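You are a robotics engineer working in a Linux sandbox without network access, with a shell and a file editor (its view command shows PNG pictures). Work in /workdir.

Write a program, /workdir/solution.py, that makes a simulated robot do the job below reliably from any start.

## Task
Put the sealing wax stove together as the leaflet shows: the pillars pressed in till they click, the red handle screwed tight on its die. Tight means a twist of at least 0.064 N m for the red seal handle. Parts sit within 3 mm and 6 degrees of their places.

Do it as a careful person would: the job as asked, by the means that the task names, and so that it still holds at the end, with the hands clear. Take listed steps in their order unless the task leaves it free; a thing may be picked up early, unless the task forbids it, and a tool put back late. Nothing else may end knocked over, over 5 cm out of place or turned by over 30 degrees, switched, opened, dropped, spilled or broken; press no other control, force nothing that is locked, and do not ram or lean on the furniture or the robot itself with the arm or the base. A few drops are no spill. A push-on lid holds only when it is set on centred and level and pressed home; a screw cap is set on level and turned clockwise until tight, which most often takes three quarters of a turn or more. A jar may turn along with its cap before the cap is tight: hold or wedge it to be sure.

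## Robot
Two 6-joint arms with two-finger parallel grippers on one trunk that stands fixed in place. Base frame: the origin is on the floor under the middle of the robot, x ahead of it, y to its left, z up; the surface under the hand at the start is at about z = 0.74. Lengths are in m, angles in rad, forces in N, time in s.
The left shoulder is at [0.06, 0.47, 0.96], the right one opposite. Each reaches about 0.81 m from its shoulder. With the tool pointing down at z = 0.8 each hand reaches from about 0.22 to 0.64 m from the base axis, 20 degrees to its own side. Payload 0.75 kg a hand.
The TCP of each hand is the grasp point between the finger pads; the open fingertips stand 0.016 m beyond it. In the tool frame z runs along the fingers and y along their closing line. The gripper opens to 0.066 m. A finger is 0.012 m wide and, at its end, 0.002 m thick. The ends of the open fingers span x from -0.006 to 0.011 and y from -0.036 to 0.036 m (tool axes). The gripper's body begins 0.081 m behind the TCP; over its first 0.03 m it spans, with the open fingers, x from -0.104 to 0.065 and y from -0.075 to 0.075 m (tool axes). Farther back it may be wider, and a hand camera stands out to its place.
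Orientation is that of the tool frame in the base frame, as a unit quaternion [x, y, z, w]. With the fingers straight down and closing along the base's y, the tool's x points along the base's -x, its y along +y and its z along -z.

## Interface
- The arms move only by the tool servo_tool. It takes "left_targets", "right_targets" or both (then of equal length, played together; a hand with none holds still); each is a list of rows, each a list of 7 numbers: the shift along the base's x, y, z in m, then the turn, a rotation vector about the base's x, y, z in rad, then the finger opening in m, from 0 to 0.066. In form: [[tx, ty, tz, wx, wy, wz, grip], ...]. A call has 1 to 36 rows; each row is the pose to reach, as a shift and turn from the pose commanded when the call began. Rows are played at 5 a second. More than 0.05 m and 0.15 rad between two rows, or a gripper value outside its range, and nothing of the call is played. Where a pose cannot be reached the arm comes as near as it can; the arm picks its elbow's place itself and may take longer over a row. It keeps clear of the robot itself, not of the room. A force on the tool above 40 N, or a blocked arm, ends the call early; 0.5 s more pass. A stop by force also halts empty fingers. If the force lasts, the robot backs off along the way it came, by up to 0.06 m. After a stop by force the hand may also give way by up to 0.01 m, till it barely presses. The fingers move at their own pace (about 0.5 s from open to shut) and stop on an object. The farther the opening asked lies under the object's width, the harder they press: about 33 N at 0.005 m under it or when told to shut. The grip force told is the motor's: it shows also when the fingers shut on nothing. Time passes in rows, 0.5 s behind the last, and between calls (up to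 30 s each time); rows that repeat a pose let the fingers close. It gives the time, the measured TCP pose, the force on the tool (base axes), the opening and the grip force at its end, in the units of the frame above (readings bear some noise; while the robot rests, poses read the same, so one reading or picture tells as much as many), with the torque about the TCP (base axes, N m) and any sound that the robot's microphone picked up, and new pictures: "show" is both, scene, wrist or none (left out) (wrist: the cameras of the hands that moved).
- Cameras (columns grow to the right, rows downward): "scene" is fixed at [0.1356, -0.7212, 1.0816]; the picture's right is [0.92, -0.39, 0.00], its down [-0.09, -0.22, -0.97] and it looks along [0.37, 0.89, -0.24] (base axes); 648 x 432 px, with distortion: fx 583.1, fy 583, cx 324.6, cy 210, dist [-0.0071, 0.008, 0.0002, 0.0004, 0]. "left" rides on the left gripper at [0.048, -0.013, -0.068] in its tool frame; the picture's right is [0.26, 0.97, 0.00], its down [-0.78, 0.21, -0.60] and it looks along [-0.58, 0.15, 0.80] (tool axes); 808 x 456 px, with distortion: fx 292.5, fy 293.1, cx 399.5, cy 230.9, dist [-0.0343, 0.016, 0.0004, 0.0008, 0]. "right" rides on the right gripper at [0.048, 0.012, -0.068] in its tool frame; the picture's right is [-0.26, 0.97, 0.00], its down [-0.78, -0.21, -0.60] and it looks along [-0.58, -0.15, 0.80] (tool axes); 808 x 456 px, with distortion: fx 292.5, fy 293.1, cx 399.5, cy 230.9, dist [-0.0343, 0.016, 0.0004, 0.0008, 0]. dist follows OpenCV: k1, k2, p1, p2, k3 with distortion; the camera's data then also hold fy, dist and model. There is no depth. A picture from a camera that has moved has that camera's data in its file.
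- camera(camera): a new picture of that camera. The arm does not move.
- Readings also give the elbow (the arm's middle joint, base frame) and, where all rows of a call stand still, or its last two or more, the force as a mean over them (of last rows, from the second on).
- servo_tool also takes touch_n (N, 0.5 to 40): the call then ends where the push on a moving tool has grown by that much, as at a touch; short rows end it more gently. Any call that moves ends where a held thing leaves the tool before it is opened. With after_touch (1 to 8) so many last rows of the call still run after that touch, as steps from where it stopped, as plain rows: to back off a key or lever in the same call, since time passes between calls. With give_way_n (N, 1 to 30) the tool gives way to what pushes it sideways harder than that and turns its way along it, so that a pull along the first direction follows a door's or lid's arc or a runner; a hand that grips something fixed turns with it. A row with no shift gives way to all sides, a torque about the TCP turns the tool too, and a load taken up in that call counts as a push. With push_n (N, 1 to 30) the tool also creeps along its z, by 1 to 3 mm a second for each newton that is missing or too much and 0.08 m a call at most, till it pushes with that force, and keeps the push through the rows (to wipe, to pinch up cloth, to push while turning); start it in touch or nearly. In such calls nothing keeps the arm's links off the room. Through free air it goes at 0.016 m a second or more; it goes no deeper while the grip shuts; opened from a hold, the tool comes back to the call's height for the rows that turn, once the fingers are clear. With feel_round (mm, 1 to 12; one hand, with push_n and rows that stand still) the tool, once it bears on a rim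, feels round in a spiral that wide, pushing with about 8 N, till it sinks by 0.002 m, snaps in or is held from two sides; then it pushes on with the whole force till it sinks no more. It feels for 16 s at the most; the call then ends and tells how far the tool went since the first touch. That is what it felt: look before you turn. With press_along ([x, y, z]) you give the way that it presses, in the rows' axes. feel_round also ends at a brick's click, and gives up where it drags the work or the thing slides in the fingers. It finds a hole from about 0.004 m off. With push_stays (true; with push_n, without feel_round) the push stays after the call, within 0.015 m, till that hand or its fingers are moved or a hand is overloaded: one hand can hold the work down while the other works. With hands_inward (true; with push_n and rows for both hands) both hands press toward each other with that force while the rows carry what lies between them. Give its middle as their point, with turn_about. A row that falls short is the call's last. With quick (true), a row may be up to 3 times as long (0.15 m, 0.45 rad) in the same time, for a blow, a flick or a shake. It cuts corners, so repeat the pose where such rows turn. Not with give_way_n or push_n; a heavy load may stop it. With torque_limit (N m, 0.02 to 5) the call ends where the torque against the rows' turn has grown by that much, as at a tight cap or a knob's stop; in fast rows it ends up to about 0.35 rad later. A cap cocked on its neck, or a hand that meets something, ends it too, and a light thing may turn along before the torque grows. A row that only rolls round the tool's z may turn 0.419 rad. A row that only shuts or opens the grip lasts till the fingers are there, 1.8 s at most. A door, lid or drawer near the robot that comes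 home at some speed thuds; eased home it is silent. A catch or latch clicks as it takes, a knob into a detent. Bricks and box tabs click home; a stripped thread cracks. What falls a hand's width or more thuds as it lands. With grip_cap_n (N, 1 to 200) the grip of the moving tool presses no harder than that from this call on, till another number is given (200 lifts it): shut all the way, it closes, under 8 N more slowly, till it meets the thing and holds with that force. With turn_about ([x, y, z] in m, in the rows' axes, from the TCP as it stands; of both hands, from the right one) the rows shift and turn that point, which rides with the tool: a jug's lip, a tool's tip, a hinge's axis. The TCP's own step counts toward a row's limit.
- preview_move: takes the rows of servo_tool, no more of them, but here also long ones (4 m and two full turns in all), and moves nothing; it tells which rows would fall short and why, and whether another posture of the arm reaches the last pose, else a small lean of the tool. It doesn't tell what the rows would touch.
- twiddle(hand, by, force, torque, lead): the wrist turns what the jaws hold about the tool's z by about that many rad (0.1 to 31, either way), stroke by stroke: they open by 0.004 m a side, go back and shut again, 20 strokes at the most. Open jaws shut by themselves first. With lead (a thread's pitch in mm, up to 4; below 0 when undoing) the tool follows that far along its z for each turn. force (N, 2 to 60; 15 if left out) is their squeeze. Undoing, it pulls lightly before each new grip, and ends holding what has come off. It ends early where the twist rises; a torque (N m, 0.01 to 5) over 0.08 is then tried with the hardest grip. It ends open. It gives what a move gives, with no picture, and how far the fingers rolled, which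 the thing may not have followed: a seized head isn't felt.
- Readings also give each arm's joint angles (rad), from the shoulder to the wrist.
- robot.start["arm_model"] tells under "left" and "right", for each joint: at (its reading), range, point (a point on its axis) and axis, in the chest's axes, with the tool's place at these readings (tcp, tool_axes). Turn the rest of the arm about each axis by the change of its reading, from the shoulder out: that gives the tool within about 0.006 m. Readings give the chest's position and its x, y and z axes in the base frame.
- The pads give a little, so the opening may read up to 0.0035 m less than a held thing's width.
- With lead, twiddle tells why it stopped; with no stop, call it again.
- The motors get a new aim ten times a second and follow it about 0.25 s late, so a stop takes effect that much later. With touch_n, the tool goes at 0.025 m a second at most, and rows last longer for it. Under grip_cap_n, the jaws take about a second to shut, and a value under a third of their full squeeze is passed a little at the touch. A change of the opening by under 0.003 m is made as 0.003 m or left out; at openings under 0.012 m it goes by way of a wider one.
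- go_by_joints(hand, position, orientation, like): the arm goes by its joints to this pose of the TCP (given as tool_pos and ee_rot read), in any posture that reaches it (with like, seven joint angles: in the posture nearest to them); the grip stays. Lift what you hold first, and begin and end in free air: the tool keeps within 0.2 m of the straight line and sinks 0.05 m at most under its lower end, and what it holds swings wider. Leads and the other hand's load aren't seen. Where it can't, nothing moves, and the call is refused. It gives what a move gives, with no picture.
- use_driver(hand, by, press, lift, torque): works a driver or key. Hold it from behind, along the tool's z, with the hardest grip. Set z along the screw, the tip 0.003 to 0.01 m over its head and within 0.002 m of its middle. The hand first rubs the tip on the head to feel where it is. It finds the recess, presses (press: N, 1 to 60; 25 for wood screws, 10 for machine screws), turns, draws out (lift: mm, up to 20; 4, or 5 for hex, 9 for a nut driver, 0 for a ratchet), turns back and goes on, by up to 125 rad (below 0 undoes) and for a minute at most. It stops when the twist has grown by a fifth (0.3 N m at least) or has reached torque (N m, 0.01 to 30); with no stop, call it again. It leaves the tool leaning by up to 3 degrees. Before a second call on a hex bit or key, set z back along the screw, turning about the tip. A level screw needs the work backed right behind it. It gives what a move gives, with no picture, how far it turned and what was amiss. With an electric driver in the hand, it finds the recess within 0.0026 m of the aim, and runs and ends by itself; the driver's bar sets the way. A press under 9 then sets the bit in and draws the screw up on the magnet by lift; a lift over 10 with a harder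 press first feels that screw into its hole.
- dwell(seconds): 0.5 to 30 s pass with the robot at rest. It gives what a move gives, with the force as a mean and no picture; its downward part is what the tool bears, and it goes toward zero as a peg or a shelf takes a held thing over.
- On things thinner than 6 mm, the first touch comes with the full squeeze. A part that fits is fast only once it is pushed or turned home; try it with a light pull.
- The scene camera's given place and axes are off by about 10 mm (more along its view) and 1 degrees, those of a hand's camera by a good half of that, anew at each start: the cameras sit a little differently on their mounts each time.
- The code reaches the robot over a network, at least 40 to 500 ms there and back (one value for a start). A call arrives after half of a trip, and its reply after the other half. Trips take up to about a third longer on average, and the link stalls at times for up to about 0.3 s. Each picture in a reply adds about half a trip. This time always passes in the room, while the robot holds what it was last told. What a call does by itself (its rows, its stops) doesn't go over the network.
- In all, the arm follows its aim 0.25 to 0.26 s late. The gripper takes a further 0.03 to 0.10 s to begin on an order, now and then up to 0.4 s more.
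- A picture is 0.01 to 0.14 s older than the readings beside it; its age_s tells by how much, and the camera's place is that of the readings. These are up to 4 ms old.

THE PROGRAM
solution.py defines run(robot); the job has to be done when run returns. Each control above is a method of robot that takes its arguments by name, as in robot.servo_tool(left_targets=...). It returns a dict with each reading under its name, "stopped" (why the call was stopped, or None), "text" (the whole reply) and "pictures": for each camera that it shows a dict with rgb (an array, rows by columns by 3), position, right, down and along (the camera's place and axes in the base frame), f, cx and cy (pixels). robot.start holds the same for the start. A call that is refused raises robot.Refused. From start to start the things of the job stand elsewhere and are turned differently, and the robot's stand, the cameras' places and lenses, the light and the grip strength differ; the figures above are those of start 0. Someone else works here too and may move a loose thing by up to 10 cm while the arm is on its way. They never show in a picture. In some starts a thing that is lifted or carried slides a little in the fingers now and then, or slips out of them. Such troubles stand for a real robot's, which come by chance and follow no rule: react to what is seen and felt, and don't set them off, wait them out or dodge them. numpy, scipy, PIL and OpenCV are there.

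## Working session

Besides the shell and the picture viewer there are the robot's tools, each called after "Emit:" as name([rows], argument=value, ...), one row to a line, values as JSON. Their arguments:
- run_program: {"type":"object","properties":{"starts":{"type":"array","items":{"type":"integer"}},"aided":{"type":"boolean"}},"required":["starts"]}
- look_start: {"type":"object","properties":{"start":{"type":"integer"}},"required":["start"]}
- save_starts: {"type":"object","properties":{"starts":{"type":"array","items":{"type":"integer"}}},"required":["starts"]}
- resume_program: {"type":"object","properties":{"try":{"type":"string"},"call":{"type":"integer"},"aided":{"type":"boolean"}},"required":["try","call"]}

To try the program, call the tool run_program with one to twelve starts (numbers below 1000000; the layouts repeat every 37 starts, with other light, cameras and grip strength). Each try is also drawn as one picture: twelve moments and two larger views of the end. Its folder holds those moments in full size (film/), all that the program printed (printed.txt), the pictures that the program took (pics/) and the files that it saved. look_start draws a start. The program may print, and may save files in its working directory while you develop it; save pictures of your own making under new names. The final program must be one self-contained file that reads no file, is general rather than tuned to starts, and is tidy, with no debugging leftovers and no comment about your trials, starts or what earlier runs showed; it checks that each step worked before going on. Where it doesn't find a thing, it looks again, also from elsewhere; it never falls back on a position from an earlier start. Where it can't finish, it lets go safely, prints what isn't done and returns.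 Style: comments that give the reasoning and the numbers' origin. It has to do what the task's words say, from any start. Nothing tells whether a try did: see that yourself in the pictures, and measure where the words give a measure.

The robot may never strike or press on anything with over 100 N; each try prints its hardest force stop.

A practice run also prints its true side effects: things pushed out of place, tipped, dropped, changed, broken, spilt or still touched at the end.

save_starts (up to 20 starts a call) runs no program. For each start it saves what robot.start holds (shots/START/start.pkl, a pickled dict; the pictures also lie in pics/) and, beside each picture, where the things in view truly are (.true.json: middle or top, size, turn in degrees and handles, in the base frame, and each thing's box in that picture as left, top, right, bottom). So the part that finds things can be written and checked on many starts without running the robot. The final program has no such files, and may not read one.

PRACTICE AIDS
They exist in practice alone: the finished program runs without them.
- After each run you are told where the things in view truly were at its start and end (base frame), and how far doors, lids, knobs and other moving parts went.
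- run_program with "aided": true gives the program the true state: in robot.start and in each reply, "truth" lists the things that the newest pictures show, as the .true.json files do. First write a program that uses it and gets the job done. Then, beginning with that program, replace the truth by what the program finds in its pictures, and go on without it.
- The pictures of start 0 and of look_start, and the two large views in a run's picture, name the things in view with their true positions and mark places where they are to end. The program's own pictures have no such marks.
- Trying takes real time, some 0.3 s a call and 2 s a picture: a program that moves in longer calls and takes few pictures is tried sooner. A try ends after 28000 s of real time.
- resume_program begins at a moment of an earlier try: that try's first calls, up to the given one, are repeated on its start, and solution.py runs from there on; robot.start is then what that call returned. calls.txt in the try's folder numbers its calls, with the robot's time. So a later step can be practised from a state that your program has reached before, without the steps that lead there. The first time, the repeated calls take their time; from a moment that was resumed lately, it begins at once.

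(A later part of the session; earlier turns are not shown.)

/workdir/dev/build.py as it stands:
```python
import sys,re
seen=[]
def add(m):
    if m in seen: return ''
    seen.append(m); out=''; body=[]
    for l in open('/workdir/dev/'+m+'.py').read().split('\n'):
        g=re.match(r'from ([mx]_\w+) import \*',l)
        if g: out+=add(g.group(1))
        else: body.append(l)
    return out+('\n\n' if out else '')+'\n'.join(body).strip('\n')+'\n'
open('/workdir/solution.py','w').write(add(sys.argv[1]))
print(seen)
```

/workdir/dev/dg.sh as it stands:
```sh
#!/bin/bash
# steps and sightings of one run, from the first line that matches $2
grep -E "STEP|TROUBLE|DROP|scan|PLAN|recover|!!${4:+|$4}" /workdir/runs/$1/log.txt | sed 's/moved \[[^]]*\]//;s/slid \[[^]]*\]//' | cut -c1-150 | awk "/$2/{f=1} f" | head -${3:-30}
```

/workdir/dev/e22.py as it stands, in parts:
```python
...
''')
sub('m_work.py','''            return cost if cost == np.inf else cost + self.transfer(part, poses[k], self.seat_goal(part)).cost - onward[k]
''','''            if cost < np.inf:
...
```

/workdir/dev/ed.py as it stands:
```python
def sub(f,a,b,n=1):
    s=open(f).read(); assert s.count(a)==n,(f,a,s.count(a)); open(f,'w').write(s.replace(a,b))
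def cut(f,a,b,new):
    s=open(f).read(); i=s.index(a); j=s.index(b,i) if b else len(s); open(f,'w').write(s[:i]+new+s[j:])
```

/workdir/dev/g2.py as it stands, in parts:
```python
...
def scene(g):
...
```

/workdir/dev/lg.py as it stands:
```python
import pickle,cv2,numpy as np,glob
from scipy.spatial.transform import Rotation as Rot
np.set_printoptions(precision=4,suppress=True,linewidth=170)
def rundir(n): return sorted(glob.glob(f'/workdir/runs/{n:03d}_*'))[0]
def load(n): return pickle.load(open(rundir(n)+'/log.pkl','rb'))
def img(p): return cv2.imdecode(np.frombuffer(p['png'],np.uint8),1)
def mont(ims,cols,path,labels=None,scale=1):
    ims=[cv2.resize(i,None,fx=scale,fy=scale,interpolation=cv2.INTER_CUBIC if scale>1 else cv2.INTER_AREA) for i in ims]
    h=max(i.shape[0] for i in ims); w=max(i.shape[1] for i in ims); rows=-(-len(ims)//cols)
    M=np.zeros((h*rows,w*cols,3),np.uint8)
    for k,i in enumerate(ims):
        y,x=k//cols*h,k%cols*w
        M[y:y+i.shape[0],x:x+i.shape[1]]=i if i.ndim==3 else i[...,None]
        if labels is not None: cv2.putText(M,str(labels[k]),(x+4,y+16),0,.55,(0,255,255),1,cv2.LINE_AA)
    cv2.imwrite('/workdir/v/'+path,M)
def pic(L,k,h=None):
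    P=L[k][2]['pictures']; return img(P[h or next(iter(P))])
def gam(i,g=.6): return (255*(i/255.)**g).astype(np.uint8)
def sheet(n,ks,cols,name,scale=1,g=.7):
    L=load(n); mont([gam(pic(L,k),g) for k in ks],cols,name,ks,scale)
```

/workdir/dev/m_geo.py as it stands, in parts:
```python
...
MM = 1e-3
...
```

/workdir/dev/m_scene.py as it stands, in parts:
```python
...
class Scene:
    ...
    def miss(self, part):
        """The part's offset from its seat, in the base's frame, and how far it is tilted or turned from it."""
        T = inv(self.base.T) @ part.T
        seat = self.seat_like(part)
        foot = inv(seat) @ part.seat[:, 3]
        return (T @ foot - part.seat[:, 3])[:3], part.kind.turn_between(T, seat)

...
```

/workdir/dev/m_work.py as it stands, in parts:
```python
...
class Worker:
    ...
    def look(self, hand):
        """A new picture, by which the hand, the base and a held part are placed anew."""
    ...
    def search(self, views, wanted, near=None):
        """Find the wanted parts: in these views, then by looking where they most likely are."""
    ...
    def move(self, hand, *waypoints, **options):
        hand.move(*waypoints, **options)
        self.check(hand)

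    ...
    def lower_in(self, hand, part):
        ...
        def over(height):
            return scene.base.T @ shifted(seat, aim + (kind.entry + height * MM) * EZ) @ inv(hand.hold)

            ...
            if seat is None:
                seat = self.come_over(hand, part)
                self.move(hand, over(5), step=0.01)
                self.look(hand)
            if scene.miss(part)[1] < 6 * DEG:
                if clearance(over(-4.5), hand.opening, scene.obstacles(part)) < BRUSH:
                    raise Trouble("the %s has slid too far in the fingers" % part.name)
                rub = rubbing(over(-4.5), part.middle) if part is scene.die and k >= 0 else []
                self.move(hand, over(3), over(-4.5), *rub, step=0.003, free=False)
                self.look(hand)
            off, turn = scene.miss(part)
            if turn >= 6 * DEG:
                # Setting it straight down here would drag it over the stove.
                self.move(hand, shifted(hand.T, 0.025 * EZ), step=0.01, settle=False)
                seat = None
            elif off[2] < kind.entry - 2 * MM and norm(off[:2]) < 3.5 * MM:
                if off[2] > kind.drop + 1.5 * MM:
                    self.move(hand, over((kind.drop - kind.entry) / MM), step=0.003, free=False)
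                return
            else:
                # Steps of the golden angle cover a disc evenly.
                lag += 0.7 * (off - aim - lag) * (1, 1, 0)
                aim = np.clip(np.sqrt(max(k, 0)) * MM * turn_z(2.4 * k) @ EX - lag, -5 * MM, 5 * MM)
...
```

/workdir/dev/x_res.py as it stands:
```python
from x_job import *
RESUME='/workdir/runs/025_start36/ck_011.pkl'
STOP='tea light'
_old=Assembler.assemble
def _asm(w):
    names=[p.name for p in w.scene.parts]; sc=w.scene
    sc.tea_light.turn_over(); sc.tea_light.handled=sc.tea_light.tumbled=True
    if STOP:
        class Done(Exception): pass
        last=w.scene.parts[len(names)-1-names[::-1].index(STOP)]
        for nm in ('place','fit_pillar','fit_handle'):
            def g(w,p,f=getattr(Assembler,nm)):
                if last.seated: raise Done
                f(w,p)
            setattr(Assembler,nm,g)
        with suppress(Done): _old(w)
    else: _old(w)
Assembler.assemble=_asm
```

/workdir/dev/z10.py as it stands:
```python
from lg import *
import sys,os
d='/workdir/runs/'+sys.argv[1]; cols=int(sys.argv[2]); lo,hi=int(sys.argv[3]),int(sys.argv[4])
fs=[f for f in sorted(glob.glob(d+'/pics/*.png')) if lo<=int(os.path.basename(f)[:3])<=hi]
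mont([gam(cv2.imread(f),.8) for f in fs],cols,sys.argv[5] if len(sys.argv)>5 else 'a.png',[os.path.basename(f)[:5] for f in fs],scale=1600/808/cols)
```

Emit:
run_program(starts=[204,205,206,207,208,209,210,211,212,213,214,215], aided=true)

```text
start 204: the program ran to its end; ended at 617 s after 377 calls; force stops 0; side effects: none; picture: runs/037_start204/film.png
truly, at the start (base frame, m): tea light middle [0.363, 0.427, 0.757], turned -107.0 degrees; copper hob plate middle [0.365, 0.19, 0.761], turned -90.0 degrees; wax melting spoon middle [0.431, -0.155, 0.754], turned 83.0 degrees; square brass seal die middle [0.277, -0.073, 0.753], turned -89.0 degrees; brass pillar middle [0.425, 0.29, 0.78], turned 90.0 degrees; brass pillar middle [0.425, 0.35, 0.78], turned 90.0 degrees; brass pillar middle [0.495, 0.29, 0.78], turned 90.0 degrees; brass pillar middle [0.495, 0.35, 0.78], turned 90.0 degrees; red seal handle middle [0.628, -0.127, 0.755], turned -12.0 degrees; wax project board middle [0.455, 0.1, 0.75], turned -90.0 degrees; walnut stove base middle [0.505, 0.08, 0.784], turned -90.0 degrees; wax stove leaflet middle [0.771, 0.19, 0.873], turned -84.0 degrees
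truly, at the end (base frame, m): tea light middle [0.503, 0.13, 0.765], turned -134.0 degrees; copper hob plate middle [0.504, 0.131, 0.812], turned -90.0 degrees; wax melting spoon middle [0.505, 0.086, 0.814], turned -89.0 degrees; square brass seal die middle [0.48, 0.01, 0.768], turned 177.0 degrees; brass pillar middle [0.525, 0.152, 0.787], turned 66.0 degrees; brass pillar middle [0.483, 0.151, 0.787], turned 75.0 degrees; brass pillar middle [0.525, 0.11, 0.787], turned 90.0 degrees; brass pillar middle [0.483, 0.109, 0.787], turned 60.0 degrees; red seal handle middle [0.48, 0.01, 0.807], turned 172.0 degrees; wax project board middle [0.455, 0.1, 0.75], turned -90.0 degrees; keepsake box middle [0.465, -0.635, 0.755], turned -90.0 degrees; folded red t-shirt middle [0.5, -0.637, 0.775], turned -89.0 degrees; folded green t-shirt middle [0.508, -0.636, 0.754], turned -91.0 degrees; walnut stove base middle [0.504, 0.08, 0.784], turned -90.0 degrees
The handle bears a twist of 0.20 N m.
The stove is assembled.

start 205: the program ran to its end; ended at 614 s after 306 calls; force stops 0; side effects: none; picture: runs/037_start205/film.png
truly, at the start (base frame, m): tea light middle [0.372, 0.254, 0.757], turned 49.0 degrees; copper hob plate middle [0.365, 0.14, 0.761], turned -90.0 degrees; wax melting spoon middle [0.45, -0.152, 0.754], turned 81.0 degrees; square brass seal die middle [0.313, -0.081, 0.76], turned -158.0 degrees; brass pillar middle [0.425, 0.24, 0.78], turned 90.0 degrees; brass pillar middle [0.425, 0.3, 0.78], turned 90.0 degrees; brass pillar middle [0.495, 0.24, 0.78], turned 90.0 degrees; brass pillar middle [0.495, 0.3, 0.78], turned 90.0 degrees; red seal handle middle [0.569, -0.302, 0.755], turned -53.0 degrees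; wax project board middle [0.455, 0.05, 0.75], turned -90.0 degrees; walnut stove base middle [0.505, 0.03, 0.784], turned -90.0 degrees
truly, at the end (base frame, m): tea light middle [0.505, 0.081, 0.765], turned 54.0 degrees; copper hob plate middle [0.506, 0.08, 0.812], turned -90.0 degrees; wax melting spoon middle [0.506, 0.036, 0.814], turned -90.0 degrees; square brass seal die middle [0.481, -0.039, 0.768], turned 177.0 degrees; brass pillar middle [0.527, 0.102, 0.787], turned 75.0 degrees; brass pillar middle [0.485, 0.102, 0.787], turned 73.0 degrees; brass pillar middle [0.527, 0.06, 0.787], turned 76.0 degrees; brass pillar middle [0.485, 0.06, 0.787], turned 75.0 degrees; red seal handle middle [0.481, -0.039, 0.807], turned -176.0 degrees; wax project board middle [0.455, 0.05, 0.75], turned -90.0 degrees
The handle bears a twist of 0.34 N m.
The stove is assembled.

start 206: the program ran to its end; ended at 602 s after 326 calls; force stops 0; side effects: none; picture: runs/037_start206/film.png
truly, at the start (base frame, m): tea light middle [0.388, 0.02, 0.757], turned 43.0 degrees; copper hob plate middle [0.365, 0.14, 0.761], turned -90.0 degrees; wax melting spoon middle [0.449, -0.244, 0.754], turned -108.0 degrees; square brass seal die middle [0.516, -0.267, 0.76], turned 83.0 degrees; brass pillar middle [0.425, 0.24, 0.78], turned 90.0 degrees; brass pillar middle [0.425, 0.3, 0.78], turned 90.0 degrees; brass pillar middle [0.495, 0.24, 0.78], turned 90.0 degrees; brass pillar middle [0.495, 0.3, 0.78], turned 90.0 degrees; red seal handle middle [0.624, -0.089, 0.754], turned -76.0 degrees; walnut stove base middle [0.505, 0.03, 0.784], turned -90.0 degrees; wax project board middle [0.455, 0.05, 0.75], turned -90.0 degrees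; wax stove leaflet middle [0.766, 0.147, 0.873], turned -89.0 degrees
truly, at the end (base frame, m): tea light middle [0.503, 0.082, 0.765], turned 54.0 degrees; copper hob plate middle [0.504, 0.081, 0.812], turned -90.0 degrees; wax melting spoon middle [0.504, 0.037, 0.814], turned -90.0 degrees; square brass seal die middle [0.479, -0.039, 0.768], turned 177.0 degrees; brass pillar middle [0.524, 0.102, 0.787], turned 90.0 degrees; brass pillar middle [0.482, 0.102, 0.787], turned 61.0 degrees; brass pillar middle [0.524, 0.06, 0.787], turned 72.0 degrees; brass pillar middle [0.482, 0.06, 0.787], turned 60.0 degrees; red seal handle middle [0.479, -0.039, 0.807], turned -123.0 degrees; wax project board middle [0.455, 0.05, 0.75], turned -90.0 degrees
The handle bears a twist of 0.19 N m.
The stove is assembled.

start 207: the program ran to its end; ended at 565 s after 330 calls; force stops 0; side effects: none; picture: runs/037_start207/film.png
truly, at the start (base frame, m): tea light middle [0.495, 0.168, 0.757], turned -78.0 degrees; copper hob plate middle [0.365, 0.14, 0.761], turned -90.0 degrees; wax melting spoon middle [0.338, -0.147, 0.754], turned 77.0 degrees; square brass seal die middle [0.405, -0.06, 0.76], turned -102.0 degrees; brass pillar middle [0.425, 0.24, 0.78], turned 90.0 degrees; brass pillar middle [0.425, 0.3, 0.78], turned 90.0 degrees; brass pillar middle [0.495, 0.24, 0.78], turned 90.0 degrees; brass pillar middle [0.495, 0.3, 0.78], turned 90.0 degrees; red seal handle middle [0.665, -0.155, 0.752], turned -145.0 degrees; walnut stove base middle [0.505, 0.03, 0.784], turned -90.0 degrees; wax project board middle [0.455, 0.05, 0.75], turned -90.0 degrees
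truly, at the end (base frame, m): tea light middle [0.504, 0.081, 0.765], turned -80.0 degrees; copper hob plate middle [0.504, 0.081, 0.812], turned -90.0 degrees; wax melting spoon middle [0.504, 0.035, 0.814], turned -91.0 degrees; square brass seal die middle [0.479, -0.039, 0.768], turned 177.0 degrees; brass pillar middle [0.525, 0.102, 0.787], turned 89.0 degrees; brass pillar middle [0.483, 0.102, 0.787], turned 60.0 degrees; brass pillar middle [0.525, 0.06, 0.787], turned 74.0 degrees; brass pillar middle [0.483, 0.06, 0.787], turned 60.0 degrees; red seal handle middle [0.479, -0.039, 0.807], turned -59.0 degrees; wax project board middle [0.455, 0.05, 0.75], turned -90.0 degrees
The handle bears a twist of 0.23 N m.
The stove is assembled.

start 208: the program ran to its end; ended at 477 s after 334 calls; force stops 0; side effects: none; picture: runs/037_start208/film.png
truly, at the start (base frame, m): tea light middle [0.368, 0.307, 0.757], turned 27.0 degrees; copper hob plate middle [0.365, 0.14, 0.761], turned -90.0 degrees; wax melting spoon middle [0.547, -0.3, 0.75], turned 151.0 degrees; square brass seal die middle [0.605, -0.059, 0.76], turned 49.0 degrees; brass pillar middle [0.425, 0.24, 0.78], turned 90.0 degrees; brass pillar middle [0.425, 0.3, 0.78], turned 90.0 degrees; brass pillar middle [0.495, 0.24, 0.78], turned 90.0 degrees; brass pillar middle [0.495, 0.3, 0.78], turned 90.0 degrees; red seal handle middle [0.405, -0.251, 0.759], turned -36.0 degrees; wax project board middle [0.455, 0.05, 0.75], turned -90.0 degrees; walnut stove base middle [0.505, 0.03, 0.784], turned -90.0 degrees
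truly, at the end (base frame, m): tea light middle [0.504, 0.08, 0.765], turned 35.0 degrees; copper hob plate middle [0.504, 0.08, 0.812], turned -90.0 degrees; wax melting spoon middle [0.504, 0.035, 0.814], turned -90.0 degrees; square brass seal die middle [0.48, -0.04, 0.768], turned -3.0 degrees; brass pillar middle [0.525, 0.101, 0.787], turned 74.0 degrees; brass pillar middle [0.483, 0.101, 0.787], turned 75.0 degrees; brass pillar middle [0.525, 0.059, 0.787], turned 73.0 degrees; brass pillar middle [0.483, 0.059, 0.787], turned 61.0 degrees; red seal handle middle [0.48, -0.04, 0.807], turned -162.0 degrees; wax project board middle [0.455, 0.05, 0.75], turned -90.0 degrees
The handle bears a twist of 0.31 N m.
The stove is assembled.

start 209: the program ran to its end; ended at 922 s after 476 calls; force stops 1, the hardest at 45 N; side effects: none; picture: runs/037_start209/film.png
truly, at the start (base frame, m): tea light middle [0.28, 0.277, 0.754], turned -78.0 degrees; copper hob plate middle [0.365, 0.14, 0.761], turned -90.0 degrees; wax melting spoon middle [0.31, -0.107, 0.75], turned 10.0 degrees; square brass seal die middle [0.384, -0.003, 0.76], turned 91.0 degrees; brass pillar middle [0.425, 0.24, 0.78], turned 90.0 degrees; brass pillar middle [0.425, 0.3, 0.78], turned 90.0 degrees; brass pillar middle [0.495, 0.24, 0.78], turned 90.0 degrees; brass pillar middle [0.495, 0.3, 0.78], turned 90.0 degrees; red seal handle middle [0.616, -0.134, 0.757], turned -25.0 degrees; walnut stove base middle [0.505, 0.03, 0.784], turned -90.0 degrees; wax project board middle [0.455, 0.05, 0.75], turned -90.0 degrees; wax stove leaflet middle [0.761, 0.162, 0.873], turned -91.0 degrees
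truly, at the end (base frame, m): tea light middle [0.506, 0.081, 0.765], turned 42.0 degrees; copper hob plate middle [0.505, 0.081, 0.812], turned -90.0 degrees; wax melting spoon middle [0.505, 0.035, 0.814], turned -90.0 degrees; square brass seal die middle [0.48, -0.04, 0.768], turned -4.0 degrees; brass pillar middle [0.526, 0.101, 0.787], turned 74.0 degrees; brass pillar middle [0.484, 0.101, 0.787], turned -43.0 degrees; brass pillar middle [0.526, 0.059, 0.787], turned 74.0 degrees; brass pillar middle [0.484, 0.059, 0.787], turned 60.0 degrees; red seal handle middle [0.48, -0.04, 0.807], turned -60.0 degrees; wax project board middle [0.455, 0.05, 0.75], turned -90.0 degrees
Mishap: the pillar didn't go into its place
Mishap: a pillar didn't click
Mishap: the spoon can't be set as it sits in the fingers
The handle bears a twist of 0.20 N m.
The stove is assembled.

start 210: the program ran to its end; ended at 593 s after 321 calls; force stops 0; side effects: none; picture: runs/037_start210/film.png
truly, at the start (base frame, m): tea light middle [0.458, 0.374, 0.757], turned -32.0 degrees; copper hob plate middle [0.365, 0.14, 0.761], turned -90.0 degrees; wax melting spoon middle [0.341, -0.107, 0.754], turned 23.0 degrees; square brass seal die middle [0.438, -0.262, 0.76], turned -87.0 degrees; brass pillar middle [0.425, 0.24, 0.78], turned 90.0 degrees; brass pillar middle [0.425, 0.3, 0.78], turned 90.0 degrees; brass pillar middle [0.495, 0.24, 0.78], turned 90.0 degrees; brass pillar middle [0.495, 0.3, 0.78], turned 90.0 degrees; red seal handle middle [0.624, -0.076, 0.757], turned 50.0 degrees; walnut stove base middle [0.505, 0.03, 0.784], turned -90.0 degrees; wax project board middle [0.455, 0.05, 0.75], turned -90.0 degrees
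truly, at the end (base frame, m): tea light middle [0.503, 0.081, 0.765], turned -70.0 degrees; copper hob plate middle [0.503, 0.081, 0.812], turned -90.0 degrees; wax melting spoon middle [0.503, 0.035, 0.814], turned -90.0 degrees; square brass seal die middle [0.478, -0.039, 0.768], turned -93.0 degrees; brass pillar middle [0.525, 0.101, 0.787], turned 77.0 degrees; brass pillar middle [0.483, 0.101, 0.787], turned 74.0 degrees; brass pillar middle [0.525, 0.059, 0.787], turned 75.0 degrees; brass pillar middle [0.483, 0.059, 0.787], turned 74.0 degrees; red seal handle middle [0.478, -0.039, 0.807], turned -93.0 degrees; wax project board middle [0.455, 0.05, 0.75], turned -90.0 degrees
The handle bears a twist of 0.30 N m.
The stove is assembled.

start 211: the program ran to its end; ended at 643 s after 370 calls; force stops 0; side effects: none; picture: runs/037_start211/film.png
truly, at the start (base frame, m): tea light middle [0.291, 0.334, 0.757], turned -40.0 degrees; copper hob plate middle [0.365, 0.19, 0.761], turned -90.0 degrees; wax melting spoon middle [0.385, -0.147, 0.758], turned 40.0 degrees; square brass seal die middle [0.543, -0.26, 0.753], turned 75.0 degrees; brass pillar middle [0.425, 0.29, 0.78], turned 90.0 degrees; brass pillar middle [0.425, 0.35, 0.78], turned 90.0 degrees; brass pillar middle [0.495, 0.29, 0.78], turned 90.0 degrees; brass pillar middle [0.495, 0.35, 0.78], turned 90.0 degrees; red seal handle middle [0.369, 0.015, 0.759], turned 53.0 degrees; wax project board middle [0.455, 0.1, 0.75], turned -90.0 degrees; walnut stove base middle [0.505, 0.08, 0.784], turned -90.0 degrees
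truly, at the end (base frame, m): tea light middle [0.504, 0.131, 0.765], turned 45.0 degrees; copper hob plate middle [0.502, 0.13, 0.812], turned -90.0 degrees; wax melting spoon middle [0.502, 0.085, 0.814], turned -91.0 degrees; square brass seal die middle [0.477, 0.01, 0.768], turned 176.0 degrees; brass pillar middle [0.524, 0.151, 0.787], turned 89.0 degrees; brass pillar middle [0.482, 0.151, 0.787], turned 74.0 degrees; brass pillar middle [0.524, 0.109, 0.787], turned 60.0 degrees; brass pillar middle [0.482, 0.109, 0.787], turned 60.0 degrees; red seal handle middle [0.477, 0.01, 0.807], turned -105.0 degrees; wax project board middle [0.455, 0.1, 0.75], turned -90.0 degrees; keepsake box middle [0.465, -0.635, 0.755], turned -90.0 degrees; folded red t-shirt middle [0.5, -0.637, 0.775], turned -89.0 degrees; walnut stove base middle [0.503, 0.08, 0.784], turned -90.0 degrees; folded green t-shirt middle [0.508, -0.636, 0.754], turned -91.0 degrees
The handle bears a twist of 0.20 N m.
The stove is assembled.

start 212: the program ran to its end; ended at 520 s after 336 calls; force stops 0; side effects: none; picture: runs/037_start212/film.png
truly, at the start (base frame, m): tea light middle [0.354, 0.336, 0.757], turned 116.0 degrees; copper hob plate middle [0.415, 0.24, 0.761], turned -90.0 degrees; wax melting spoon middle [0.387, -0.014, 0.754], turned -34.0 degrees; square brass seal die middle [0.518, -0.181, 0.76], turned -6.0 degrees; brass pillar middle [0.475, 0.34, 0.78], turned 90.0 degrees; brass pillar middle [0.475, 0.4, 0.78], turned 90.0 degrees; brass pillar middle [0.545, 0.34, 0.78], turned 90.0 degrees; brass pillar middle [0.545, 0.4, 0.78], turned 90.0 degrees; red seal handle middle [0.523, 0.002, 0.759], turned -29.0 degrees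; wax project board middle [0.505, 0.15, 0.75], turned -90.0 degrees; walnut stove base middle [0.555, 0.13, 0.784], turned -90.0 degrees
truly, at the end (base frame, m): tea light middle [0.555, 0.181, 0.765], turned 74.0 degrees; copper hob plate middle [0.554, 0.18, 0.812], turned -90.0 degrees; wax melting spoon middle [0.554, 0.136, 0.814], turned -91.0 degrees; square brass seal die middle [0.53, 0.061, 0.768], turned 87.0 degrees; brass pillar middle [0.575, 0.202, 0.787], turned 76.0 degrees; brass pillar middle [0.533, 0.202, 0.787], turned 75.0 degrees; brass pillar middle [0.575, 0.16, 0.787], turned 76.0 degrees; brass pillar middle [0.533, 0.16, 0.787], turned 77.0 degrees; red seal handle middle [0.53, 0.061, 0.807], turned -159.0 degrees; wax project board middle [0.505, 0.15, 0.75], turned -90.0 degrees; keepsake box middle [0.515, -0.585, 0.755], turned -90.0 degrees; toy cube middle [0.377, -0.685, 0.761], turned -78.0 degrees; folded red t-shirt middle [0.551, -0.587, 0.775], turned -89.0 degrees; walnut stove base middle [0.554, 0.131, 0.784], turned -90.0 degrees; folded green t-shirt middle [0.558, -0.586, 0.754], turned -91.0 degrees
The handle bears a twist of 0.19 N m.
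The stove is assembled.

start 213: the program ran to its end; ended at 517 s after 314 calls; force stops 0; side effects: none; picture: runs/037_start213/film.png
truly, at the start (base frame, m): tea light middle [0.362, 0.291, 0.757], turned 33.0 degrees; copper hob plate middle [0.365, 0.14, 0.761], turned -90.0 degrees; wax melting spoon middle [0.378, -0.188, 0.758], turned -168.0 degrees; square brass seal die middle [0.317, -0.067, 0.76], turned 0.0 degrees; brass pillar middle [0.425, 0.24, 0.78], turned 90.0 degrees; brass pillar middle [0.425, 0.3, 0.78], turned 90.0 degrees; brass pillar middle [0.495, 0.24, 0.78], turned 90.0 degrees; brass pillar middle [0.495, 0.3, 0.78], turned 90.0 degrees; red seal handle middle [0.344, -0.022, 0.759], turned 24.0 degrees; wax project board middle [0.455, 0.05, 0.75], turned -90.0 degrees; walnut stove base middle [0.505, 0.03, 0.784], turned -90.0 degrees
truly, at the end (base frame, m): tea light middle [0.503, 0.081, 0.765], turned 31.0 degrees; copper hob plate middle [0.502, 0.081, 0.812], turned -90.0 degrees; wax melting spoon middle [0.502, 0.035, 0.814], turned -89.0 degrees; square brass seal die middle [0.479, -0.039, 0.768], turned -93.0 degrees; brass pillar middle [0.524, 0.102, 0.787], turned 90.0 degrees; brass pillar middle [0.482, 0.102, 0.787], turned 75.0 degrees; brass pillar middle [0.524, 0.06, 0.787], turned 75.0 degrees; brass pillar middle [0.482, 0.06, 0.787], turned 60.0 degrees; red seal handle middle [0.479, -0.039, 0.807], turned -53.0 degrees; wax project board middle [0.455, 0.05, 0.75], turned -90.0 degrees
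The handle bears a twist of 0.25 N m.
The stove is assembled.

start 214: the program ran to its end; ended at 578 s after 342 calls; force stops 0; side effects: none; picture: runs/037_start214/film.png
truly, at the start (base frame, m): tea light middle [0.422, 0.354, 0.757], turned -105.0 degrees; copper hob plate middle [0.365, 0.14, 0.761], turned -90.0 degrees; wax melting spoon middle [0.353, -0.148, 0.754], turned 93.0 degrees; square brass seal die middle [0.317, -0.022, 0.76], turned -19.0 degrees; brass pillar middle [0.425, 0.24, 0.78], turned 90.0 degrees; brass pillar middle [0.425, 0.3, 0.78], turned 90.0 degrees; brass pillar middle [0.495, 0.24, 0.78], turned 90.0 degrees; brass pillar middle [0.495, 0.3, 0.78], turned 90.0 degrees; red seal handle middle [0.6, -0.111, 0.759], turned 62.0 degrees; wax project board middle [0.455, 0.05, 0.75], turned -90.0 degrees; walnut stove base middle [0.505, 0.03, 0.784], turned -90.0 degrees
truly, at the end (base frame, m): tea light middle [0.503, 0.079, 0.765], turned -104.0 degrees; copper hob plate middle [0.503, 0.08, 0.812], turned -90.0 degrees; wax melting spoon middle [0.502, 0.035, 0.814], turned -90.0 degrees; square brass seal die middle [0.478, -0.04, 0.768], turned -4.0 degrees; brass pillar middle [0.525, 0.1, 0.787], turned 90.0 degrees; brass pillar middle [0.483, 0.101, 0.787], turned 59.0 degrees; brass pillar middle [0.525, 0.058, 0.787], turned 59.0 degrees; brass pillar middle [0.483, 0.059, 0.787], turned 60.0 degrees; red seal handle middle [0.478, -0.04, 0.807], turned 179.0 degrees; wax project board middle [0.455, 0.05, 0.75], turned -90.0 degrees
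The handle bears a twist of 0.21 N m.
The stove is assembled.

start 215: the program ran to its end; ended at 526 s after 301 calls; force stops 0; side effects: none; picture: runs/037_start215/film.png
truly, at the start (base frame, m): tea light middle [0.492, 0.351, 0.757], turned -52.0 degrees; copper hob plate middle [0.365, 0.14, 0.761], turned -90.0 degrees; wax melting spoon middle [0.506, -0.281, 0.754], turned 175.0 degrees; square brass seal die middle [0.446, -0.177, 0.76], turned -31.0 degrees; brass pillar middle [0.425, 0.24, 0.78], turned 90.0 degrees; brass pillar middle [0.425, 0.3, 0.78], turned 90.0 degrees; brass pillar middle [0.495, 0.24, 0.78], turned 90.0 degrees; brass pillar middle [0.495, 0.3, 0.78], turned 90.0 degrees; red seal handle middle [0.623, -0.103, 0.757], turned 2.0 degrees; wax project board middle [0.455, 0.05, 0.75], turned -90.0 degrees; walnut stove base middle [0.505, 0.03, 0.784], turned -90.0 degrees
truly, at the end (base frame, m): tea light middle [0.504, 0.081, 0.765], turned -31.0 degrees; copper hob plate middle [0.505, 0.08, 0.812], turned -90.0 degrees; wax melting spoon middle [0.504, 0.035, 0.814], turned -90.0 degrees; square brass seal die middle [0.479, -0.04, 0.768], turned -94.0 degrees; brass pillar middle [0.525, 0.101, 0.787], turned 90.0 degrees; brass pillar middle [0.483, 0.101, 0.787], turned 74.0 degrees; brass pillar middle [0.525, 0.059, 0.787], turned 76.0 degrees; brass pillar middle [0.483, 0.059, 0.787], turned 60.0 degrees; red seal handle middle [0.479, -0.04, 0.807], turned -153.0 degrees; wax project board middle [0.455, 0.05, 0.75], turned -90.0 degrees
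The handle bears a twist of 0.18 N m.
The stove is assembled.
```

```bash
cd /workdir/dev; ./dg.sh 037_start209 "STEP pillar" 40; grep -n "TROUBLE" ../runs/037_start209/log.txt
```

```text
70 --- STEP pillar t 132.2
70 PLAN pillar left 0.0 direct lean 20 side 0 spare 9
94    !! snap None 
97 --- STEP pillar t 166.4
97 PLAN pillar left 0.0 direct lean 15 side 0 spare 9
123    !! snap None 
126 --- STEP pillar t 203.7
126 PLAN pillar left 0.0 direct lean 15 side 0 spare 9
149    !! snap None 
152 --- STEP pillar t 237.7
152 PLAN pillar left 0.0 direct lean 10 side 0 spare 9
189 TROUBLE the pillar didn't go into its place
189 --- recover
199 --- STEP pillar t 303.7
199 scan 4.7s pillar 1.65 OK d0.27 [ 80. 141.   6.]
199 PLAN pillar left 9.1 direct lean 60 side -5 spare 9
202 PLAN pillar left 10.5 direct lean 55 side 5 spare 9
205 scan 1.6s pillar 1.81 OK d0.16 [ 86. 218.   6.]
205 PLAN pillar left 4.8 direct lean 60 side 0 spare 9
236    !! None stopped in row 1 (left hand): the force on the tool passed its limit at 45 N (the readings are from after the stop); the commanded pose
238 TROUBLE a pillar didn't click
238 --- recover
243 --- STEP pillar t 433.3
243 PLAN pillar left 4.2 aside lean 125 side 0 spare 9
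260 PLAN pillar left 5.4 direct lean 65 side 0 spare 9
288    !! snap None 
291 --- STEP hob t 549.5
291 PLAN hob left 0.2 direct lean 15 side 0 spare 5
310 --- STEP spoon t 577.4
310 PLAN spoon right 3.6 direct lean 35 side -0 spare 9
325 TROUBLE the spoon can't be set as it sits in the fingers
325 --- recover
336 --- STEP spoon t 619.4
336 PLAN spoon left 1.3 direct lean 40 side -2 spare 9
356 --- STEP die t 654.0
356 PLAN die right 0.5 direct lean 15 side 1 spare 9
377 --- STEP handle t 686.9
377 PLAN handle right 2.1 direct lean 45 side 0 spare 9
258:189 TROUBLE the pillar didn't go into its place
317:238 TROUBLE a pillar didn't click
439:325 TROUBLE the spoon can't be set as it sits in the fingers
```

```bash
cd /workdir/runs/037_start209; awk '$1>=158 && $1<=199' log.txt | grep -v "^[0-9]* move\|^[0-9]* grip" | cut -c1-200; awk '$1>=160 && $1<=190' log.txt | grep "move\|grip" | cut -c1-110
```

```text
158 look 223/0.91 inn [ 0.1  0.   0.2 -0.  -0.  -0.1] base 0/0.00 [1.6 0.9 1.2 0. ]
158    sight pillar True 0.77 moved [-0.2 -0.1  0.2 -0.3 -0.2 -0. ] at [-80. 270.  33.] t0 true [-80. 270.  33.] t0 y90.0
161 look 187/0.94 inn [0.1 0.2 0.  0.  0.  0.1] base 119/0.86 [ 0.2 -0.4  0.5 -0. ]
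161    held 0.80 slid [-0.3  0.1  0.3  0.2  0.3 -0.1] miss [-59.2 200.1  33.8] 0.4 true [-80. 271.  73.] t0 y90.0
163 look 18/0.96 inn [-0. -0. -0.  0.  0. -0.] base 335/0.85 [ 0.9  0.4  1.2 -0.1]
163    held 0.78 slid [-0.1  0.   0.2  0.1  0.1 -0.1] miss [-2.4 -1.3 31.3] 0.2 true [-23.  70.  71.] t0 y60.0
165 look 17/0.94 inn [-0. -0. -0.  0.  0. -0.] base 293/0.88 [ 1.6  0.7  0.7 -0. ]
165    held 0.68 slid [ 0.2 -0.  -0.4 -0.1 -0.4  0.1] miss [-0.9  0.6 15.6] 0.1 true [-22.  71.  55.] t0 y60.0
167 look 13/0.93 inn [-0. -0. -0.  0.  0. -0.] base 308/0.88 [ 1.6  0.4  0.7 -0. ]
167    held 0.68 slid [-0.  -0.   0.   0.   0.3 -0. ] miss [ 1.1 -1.5  8.4] 0.1 true [-20.  69.  48.] t0 y60.0
169 look 14/0.94 inn [-0. -0. -0.  0.  0. -0.] base 284/0.83 [ 1.6  0.6  0.4 -0.1]
169    held 0.85 slid [-0.   0.1 -0.  -0.1  0.8  0.1] miss [-0.6  0.4  6.2] 0.5 true [-21.  71.  45.] t0 y60.0
171 look 11/0.93 inn [-0. -0. -0.  0.  0. -0.] base 285/0.78 [ 1.6  0.6  0.6 -0.2]
171    held 0.82 slid [ 0.1 -0.  -0.1  0.1  0.2 -0.1] miss [-0.1  0.2  6.1] 0.5 true [-20.  71.  45.] t0 y60.0
173 look 12/0.94 inn [-0. -0. -0.  0.  0. -0.] base 310/0.82 [1.5 0.5 0.7 0. ]
173    held 0.73 slid [ 0.3 -0.  -0.4 -0.2  3.4  0.2] miss [-0.2  1.6  8.5] 2.1 true [-20.  71.  48.] t2 y60.0
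175 look 4/0.93 inn [-0. -0. -0.  0.  0. -0.] base 333/0.80 [ 1.6  0.4  0.8 -0.2]
175    held 0.80 slid [-0.  -0.   0.   0.   0.1 -0.1] miss [ 0.5 -2.5  8.8] 0.4 true [-20.  69.  48.] t0 y61.0
177 look 7/0.95 inn [-0. -0. -0.  0.  0. -0.] base 349/0.87 [ 0.2  0.8  0.2 -0.3]
177    held 0.77 slid [ 0.   0.   0.  -0.   0.8  0. ] miss [3.  2.2 8.7] 0.2 true [-18.  73.  48.] t0 y60.0
179 look 4/0.98 inn [-0. -0. -0.  0.  0. -0.] base 286/0.87 [ 1.8  0.2  0.4 -0. ]
179    held 0.75 slid [ 0.1 -0.  -0.2 -0.   0.   0. ] miss [-3.9 -0.9  8.7] 0.3 true [-24.  70.  48.] t0 y60.0
181 look 3/0.77 inn [-0. -0. -0.  0.  0. -0.] base 353/0.83 [ 1.8  0.2  0.8 -0. ]
181    held 0.74 slid [-0.1  0.   0.1  0.1  0.9 -0.1] miss [ 2.6 -1.2  8.4] 0.6 true [-18.  69.  48.] t1 y60.0
183 look 5/0.99 inn [-0. -0. -0.  0.  0. -0.] base 334/0.86 [1.7 0.5 0.6 0. ]
183    held 0.79 slid [ 0.1 -0.  -0.2 -0.   0.1  0. ] miss [-0.7  1.5  8.5] 0.7 true [-21.  72.  48.] t0 y60.0
185 look 4/0.75 inn [-0. -0. -0.  0.  0. -0.] base 319/0.87 [ 1.5  0.6  0.5 -0.1]
185    held 0.88 slid [-0.1  0.   0.2  0.1  0.7 -0.1] miss [-0.6  0.4  6.1] 0.5 true [-21.  71.  46.] t1 y61.0
187 look 2/0.77 inn [-0. -0. -0.  0.  0. -0.] base 359/0.73 [ 1.8  0.6  0.7 -0.2]
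187    held 0.83 slid [-0.1  0.   0.2  0.1  0.6 -0.1] miss [ 0.4 -1.4  8.1] 0.8 true [-20.  70.  48.] t0 y60.0
189 look 5/0.83 inn [-0. -0. -0.  0.  0. -0.] base 319/0.91 [ 1.5  0.3  0.6 -0. ]
189    held 0.79 slid [-0.   0.   0.   0.   0.3 -0. ] miss [-2.2  1.7  8.1] 0.5 true [-23.  73.  48.] t1 y60.0
189 TROUBLE the pillar didn't go into its place
189 --- recover
191 look 18/0.81 inn [-0. -0. -0.  0.  0. -0.] base 431/0.83 [ 0.9  0.7  0.3 -0.2]
191    held 0.80 slid [ 0.1 -0.  -0.2 -0.1 -0.2  0.1] miss [-2.6  2.4 48.9] 0.6 true [-23.  73.  89.] t0 y60.0
193 look 128/0.98 inn [-0.9 -0.2 -0.5 -0.   0.2  0. ] base 189/0.96 [ 0.3  0.2  0.2 -0.1]
193    held 0.96 slid [ 0. -0. -0. -0.  0.  0.] miss [72.2 89.7 14.6] 7.8 true [ 56. 158.  53.] t8 y76.0
197 look 86/0.91 inn [-0.2 -0.4 -0.2 -0.   0.  -0.1] base 219/0.92 [-0.1 -0.6  0.9 -0.1]
197    sight pillar False 0.30 moved [ 0.  0. -0. -0.  0.  0.] at [ 54. 156.  31.] t8 true [ 80. 140.   6.] t90 y61.0
197 --- inspect
199 look 149/0.91 inn [-0.4  0.4 -0.2  0.   0.1  0.2] base 482/0.86 [ 0.2  0.7  0.2 -0. ]
199 --- STEP pillar t 303.7
199 scan 4.7s pillar 1.65 OK d0.27 [ 80. 141.   6.]
199 PLAN pillar left 9.1 direct lean 60 side -5 spare 9
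160 move l t248 off [-0.1  0.   0.3  0.1  0.2  0.2] F [0.2, -0.7, -7.4] g10.4 q [-0.4  0.3  2.   0.   0.7 -0.2
162 move l t251 off [-1.6 -0.7 -0.5  0.1  0.1 -0.1] F [3.0, -3.5, -0.5] g10.4 q [-0.7  0.8  1.2 -0.1  1.   0.1
164 move l t253 off [-0.   0.9  1.6  0.   0.2  0. ] F [-5.7, 5.3, -1.2] g10.4 q [-0.7  0.8  1.2 -0.1  1.   0.1
166 move l t256 off [ 0.9 -1.6  4.9 -0.3 -0.4 -0.1] F [5.6, -5.4, 2.8] g10.4 q [-0.7  0.8  1.2 -0.1  1.   0.1]
168 move l t259 off [ 0.3 -0.6  2.1 -0.3 -0.2  0.2] F [6.3, -6.3, -1.7] g10.4 q [-0.7  0.8  1.2 -0.1  1.   0.1
170 move l t262 off [ 0.5 -0.5  2.5 -0.2  0.1  0.1] F [-3.2, 3.8, 0.3] g10.4 q [-0.7  0.8  1.2 -0.1  0.9  0.1]
172 move l t265 off [ 1.5 -1.2  5.5 -0.4 -0.5  0. ] F [0.2, -0.2, 1.3] g10.4 q [-0.7  0.8  1.2 -0.1  0.9  0.1]
174 move l t268 off [ 1.1 -0.7  4.8 -0.5 -0.1  0.1] F [-1.0, 0.0, 0.0] g10.4 q [-0.7  0.8  1.3 -0.1  0.8  0.1]
176 move l t271 off [ 1.6  0.   5.3 -0.1 -0.4  0. ] F [0.4, -0.1, -0.1] g10.4 q [-0.7  0.7  1.3 -0.1  0.8  0.1
178 move l t274 off [ 1.5 -1.2  5.  -0.5 -0.2 -0. ] F [4.8, -4.5, 2.5] g10.4 q [-0.7  0.7  1.3 -0.1  0.8  0.1]
180 move l t277 off [ 1.5 -0.8  5.4 -0.1 -0.5  0.1] F [-6.8, 5.6, -0.3] g10.4 q [-0.7  0.8  1.3 -0.1  0.8  0.1
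182 move l t280 off [ 1.1 -1.1  5.  -0.4 -0.4  0.1] F [5.1, -4.9, 0.6] g10.4 q [-0.7  0.7  1.4 -0.1  0.8  0.1]
184 move l t283 off [ 1.9  1.6  2.5 -0.2 -0.2  0.2] F [0.1, 0.4, -1.9] g10.4 q [-0.7  0.7  1.3 -0.1  0.8  0.1]
186 move l t286 off [-0.1 -1.4  4.4 -0.2 -0.1  0.2] F [-1.8, 0.5, 2.4] g10.4 q [-0.7  0.7  1.3 -0.1  0.8  0.1]
188 move l t289 off [ 0.4 -0.7  5.1 -0.4 -0.2 -0.1] F [-8.1, 6.1, -0.9] g10.4 q [-0.7  0.7  1.4 -0.1  0.7  0.1
190 move l t291 off [-0.7  0.9  0.4  0.2  0.1 -0.2] F [2.0, -0.1, -7.6] g10.4 q [-0.7  0.6  1.4 -0.1  0.8  0.1
```

```bash
cd /workdir/dev; python z10.py 037_start209 4 160 200
```

```text
(no output)
```

View /workdir/v/a.png

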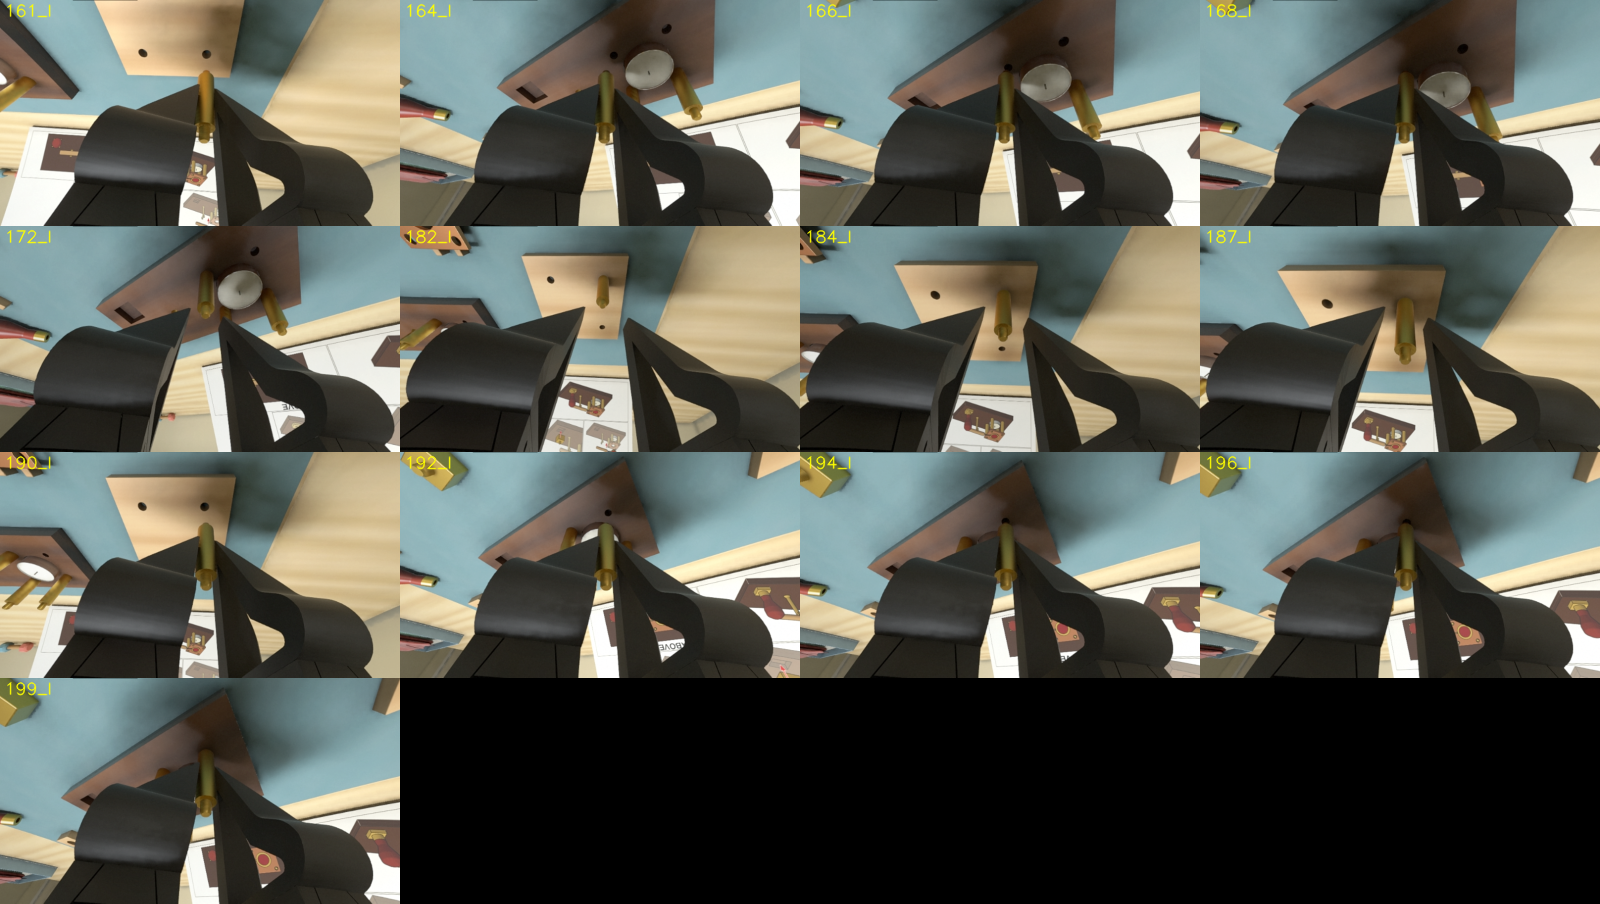

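```bash
cd /workdir/dev; cat res.sh; cat > e23.py <<'E'
from ed import *
sub('m_work.py','''                self.move(hand, over(3), over(-4.5), *rub, step=0.003, free=False)
                self.look(hand)
''','''                self.move(hand, over(3), over(-4.5), *rub, step=0.003, free=False)
                self.look(hand)
                # Friction can hold the soft arm back by 3 mm, so a part that seems just in is sent deeper.
                if 0.7 * MM < kind.entry - scene.miss(part)[0][2] <= 2 * MM:
                    self.move(hand, over(-7), step=0.003, free=False)
                    self.look(hand)
''')
E
python e23.py
# how deep the parts seemed at each try, over the last batches
python - <<'E'
import re,glob,collections
import numpy as np
entry={'tea':10,'pillar':8,'hob':8,'spoon':10,'die':10,'handle':9}
D=collections.defaultdict(list)
for f in glob.glob('/workdir/runs/03[47]_*/log.txt'):
    part=None
    for l in open(f):
        m=re.search(r'STEP (\w+)',l)
        if m: part=m.group(1)
        m=re.search(r'held .*miss \[([^\]]*)\]',l)
        if m and part:
            x,y,z=map(float,m.group(1).split())
            if np.hypot(x,y)<5 and z<entry[part]+2: D[part].append(entry[part]-z)
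for k,v in D.items(): print(k,len(v),np.histogram(v,[-2,-1,0,.7,1.3,2,3,4,5,9])[0])
E
```

```text
#!/bin/bash
# build the harness so that it goes on from a checkpoint; stop after the named part
cat > x_res.py <<EOT
from x_job import *
RESUME='/workdir/runs/$1/ck_$2.pkl'
STOP='$3'
_old=Assembler.assemble
def _asm(w):
    names=[p.name for p in w.scene.parts]; sc=w.scene
    $4
    if STOP:
        class Done(Exception): pass
        last=w.scene.parts[len(names)-1-names[::-1].index(STOP)]
        for nm in ('place','fit_pillar','fit_handle'):
            def g(w,p,f=getattr(Assembler,nm)):
                if last.seated: raise Done
                f(w,p)
            setattr(Assembler,nm,g)
        with suppress(Done): _old(w)
    else: _old(w)
Assembler.assemble=_asm
EOT
python build.py x_res >/dev/null
tea 23 [1 1 0 1 2 3 4 5 6]
pillar 127 [ 2 38  9  0  5  6 13 21 33]
hob 21 [ 2  0  1  0  0  0  2  3 13]
spoon 23 [ 1  3  0  1  0  1  1  0 15]
die 27 [1 3 2 3 0 0 3 6 9]
handle 28 [ 3  4  3  2  0  0  5 10  1]
```

```bash
cd /workdir/dev; ./res.sh 037_start209 152 pillar
```

```text
(no output)
```

Emit:
resume_program(try="037_start209", call=152, aided=true)

```text
start 209: the program ran to its end; ended at 281 s after 33 calls; force stops 0; side effects: none; picture: runs/038_start209/film.png
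truly, at the start (base frame, m): tea light middle [0.28, 0.277, 0.754], turned -78.0 degrees; copper hob plate middle [0.365, 0.14, 0.761], turned -90.0 degrees; wax melting spoon middle [0.31, -0.107, 0.75], turned 10.0 degrees; square brass seal die middle [0.384, -0.003, 0.76], turned 91.0 degrees; brass pillar middle [0.425, 0.24, 0.78], turned 90.0 degrees; brass pillar middle [0.425, 0.3, 0.78], turned 90.0 degrees; brass pillar middle [0.495, 0.24, 0.78], turned 90.0 degrees; brass pillar middle [0.495, 0.3, 0.78], turned 90.0 degrees; red seal handle middle [0.616, -0.134, 0.757], turned -25.0 degrees; walnut stove base middle [0.505, 0.03, 0.784], turned -90.0 degrees; wax project board middle [0.455, 0.05, 0.75], turned -90.0 degrees; wax stove leaflet middle [0.761, 0.162, 0.873], turned -91.0 degrees
truly, at the end (base frame, m): tea light middle [0.505, 0.081, 0.765], turned 42.0 degrees; copper hob plate middle [0.365, 0.14, 0.761], turned -90.0 degrees; wax melting spoon middle [0.31, -0.107, 0.75], turned 10.0 degrees; square brass seal die middle [0.384, -0.003, 0.76], turned 91.0 degrees; brass pillar middle [0.526, 0.101, 0.787], turned 75.0 degrees; brass pillar middle [0.484, 0.101, 0.787], turned 60.0 degrees; brass pillar middle [0.526, 0.059, 0.787], turned 74.0 degrees; brass pillar middle [0.484, 0.059, 0.787], turned 60.0 degrees; red seal handle middle [0.423, -0.232, 0.759], turned 102.0 degrees; wax project board middle [0.455, 0.05, 0.75], turned -90.0 degrees
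['hob', 'spoon', 'die', 'handle']
```

```bash
cd /workdir/dev; grep -E "held|snap|TROUBLE" ../runs/038_start209/log.txt | sed 's/slid \[[^]]*\]//' | cut -c1-120; python build.py m_job; python un.py; grep -nE "truth|open\(|pickle|import os|debug" ../solution.py; md5sum ../solution.py; cp ../solution.py ../final_candidate.py
```

```text
161    held 0.81  miss [-59.3 199.1  34.1] 0.4 true [-79. 270.  73.] t0 y90.0
163    held 0.77  miss [-1.9 -1.7 31.8] 0.3 true [-23.  69.  71.] t0 y60.0
165    held 0.66  miss [-0.8  0.7 15.6] 0.1 true [-21.  72.  55.] t0 y60.0
167    held 0.70  miss [ 2.  -0.6  8.4] 0.3 true [-19.  70.  48.] t0 y60.0
169    held 0.78  miss [-0.7  0.3  5.6] 0.1 true [-21.  71.  45.] t0 y60.0
180    !! snap None 
['m_job', 'm_work', 'm_scene', 'm_plan', 'm_find', 'm_arm', 'm_kin', 'm_fit', 'm_model', 'm_view', 'm_geo']
unused ['run']
edges {'step', 'eye'}
[]
030b102170847353b84a762ad4f7e84d  ../solution.py
```

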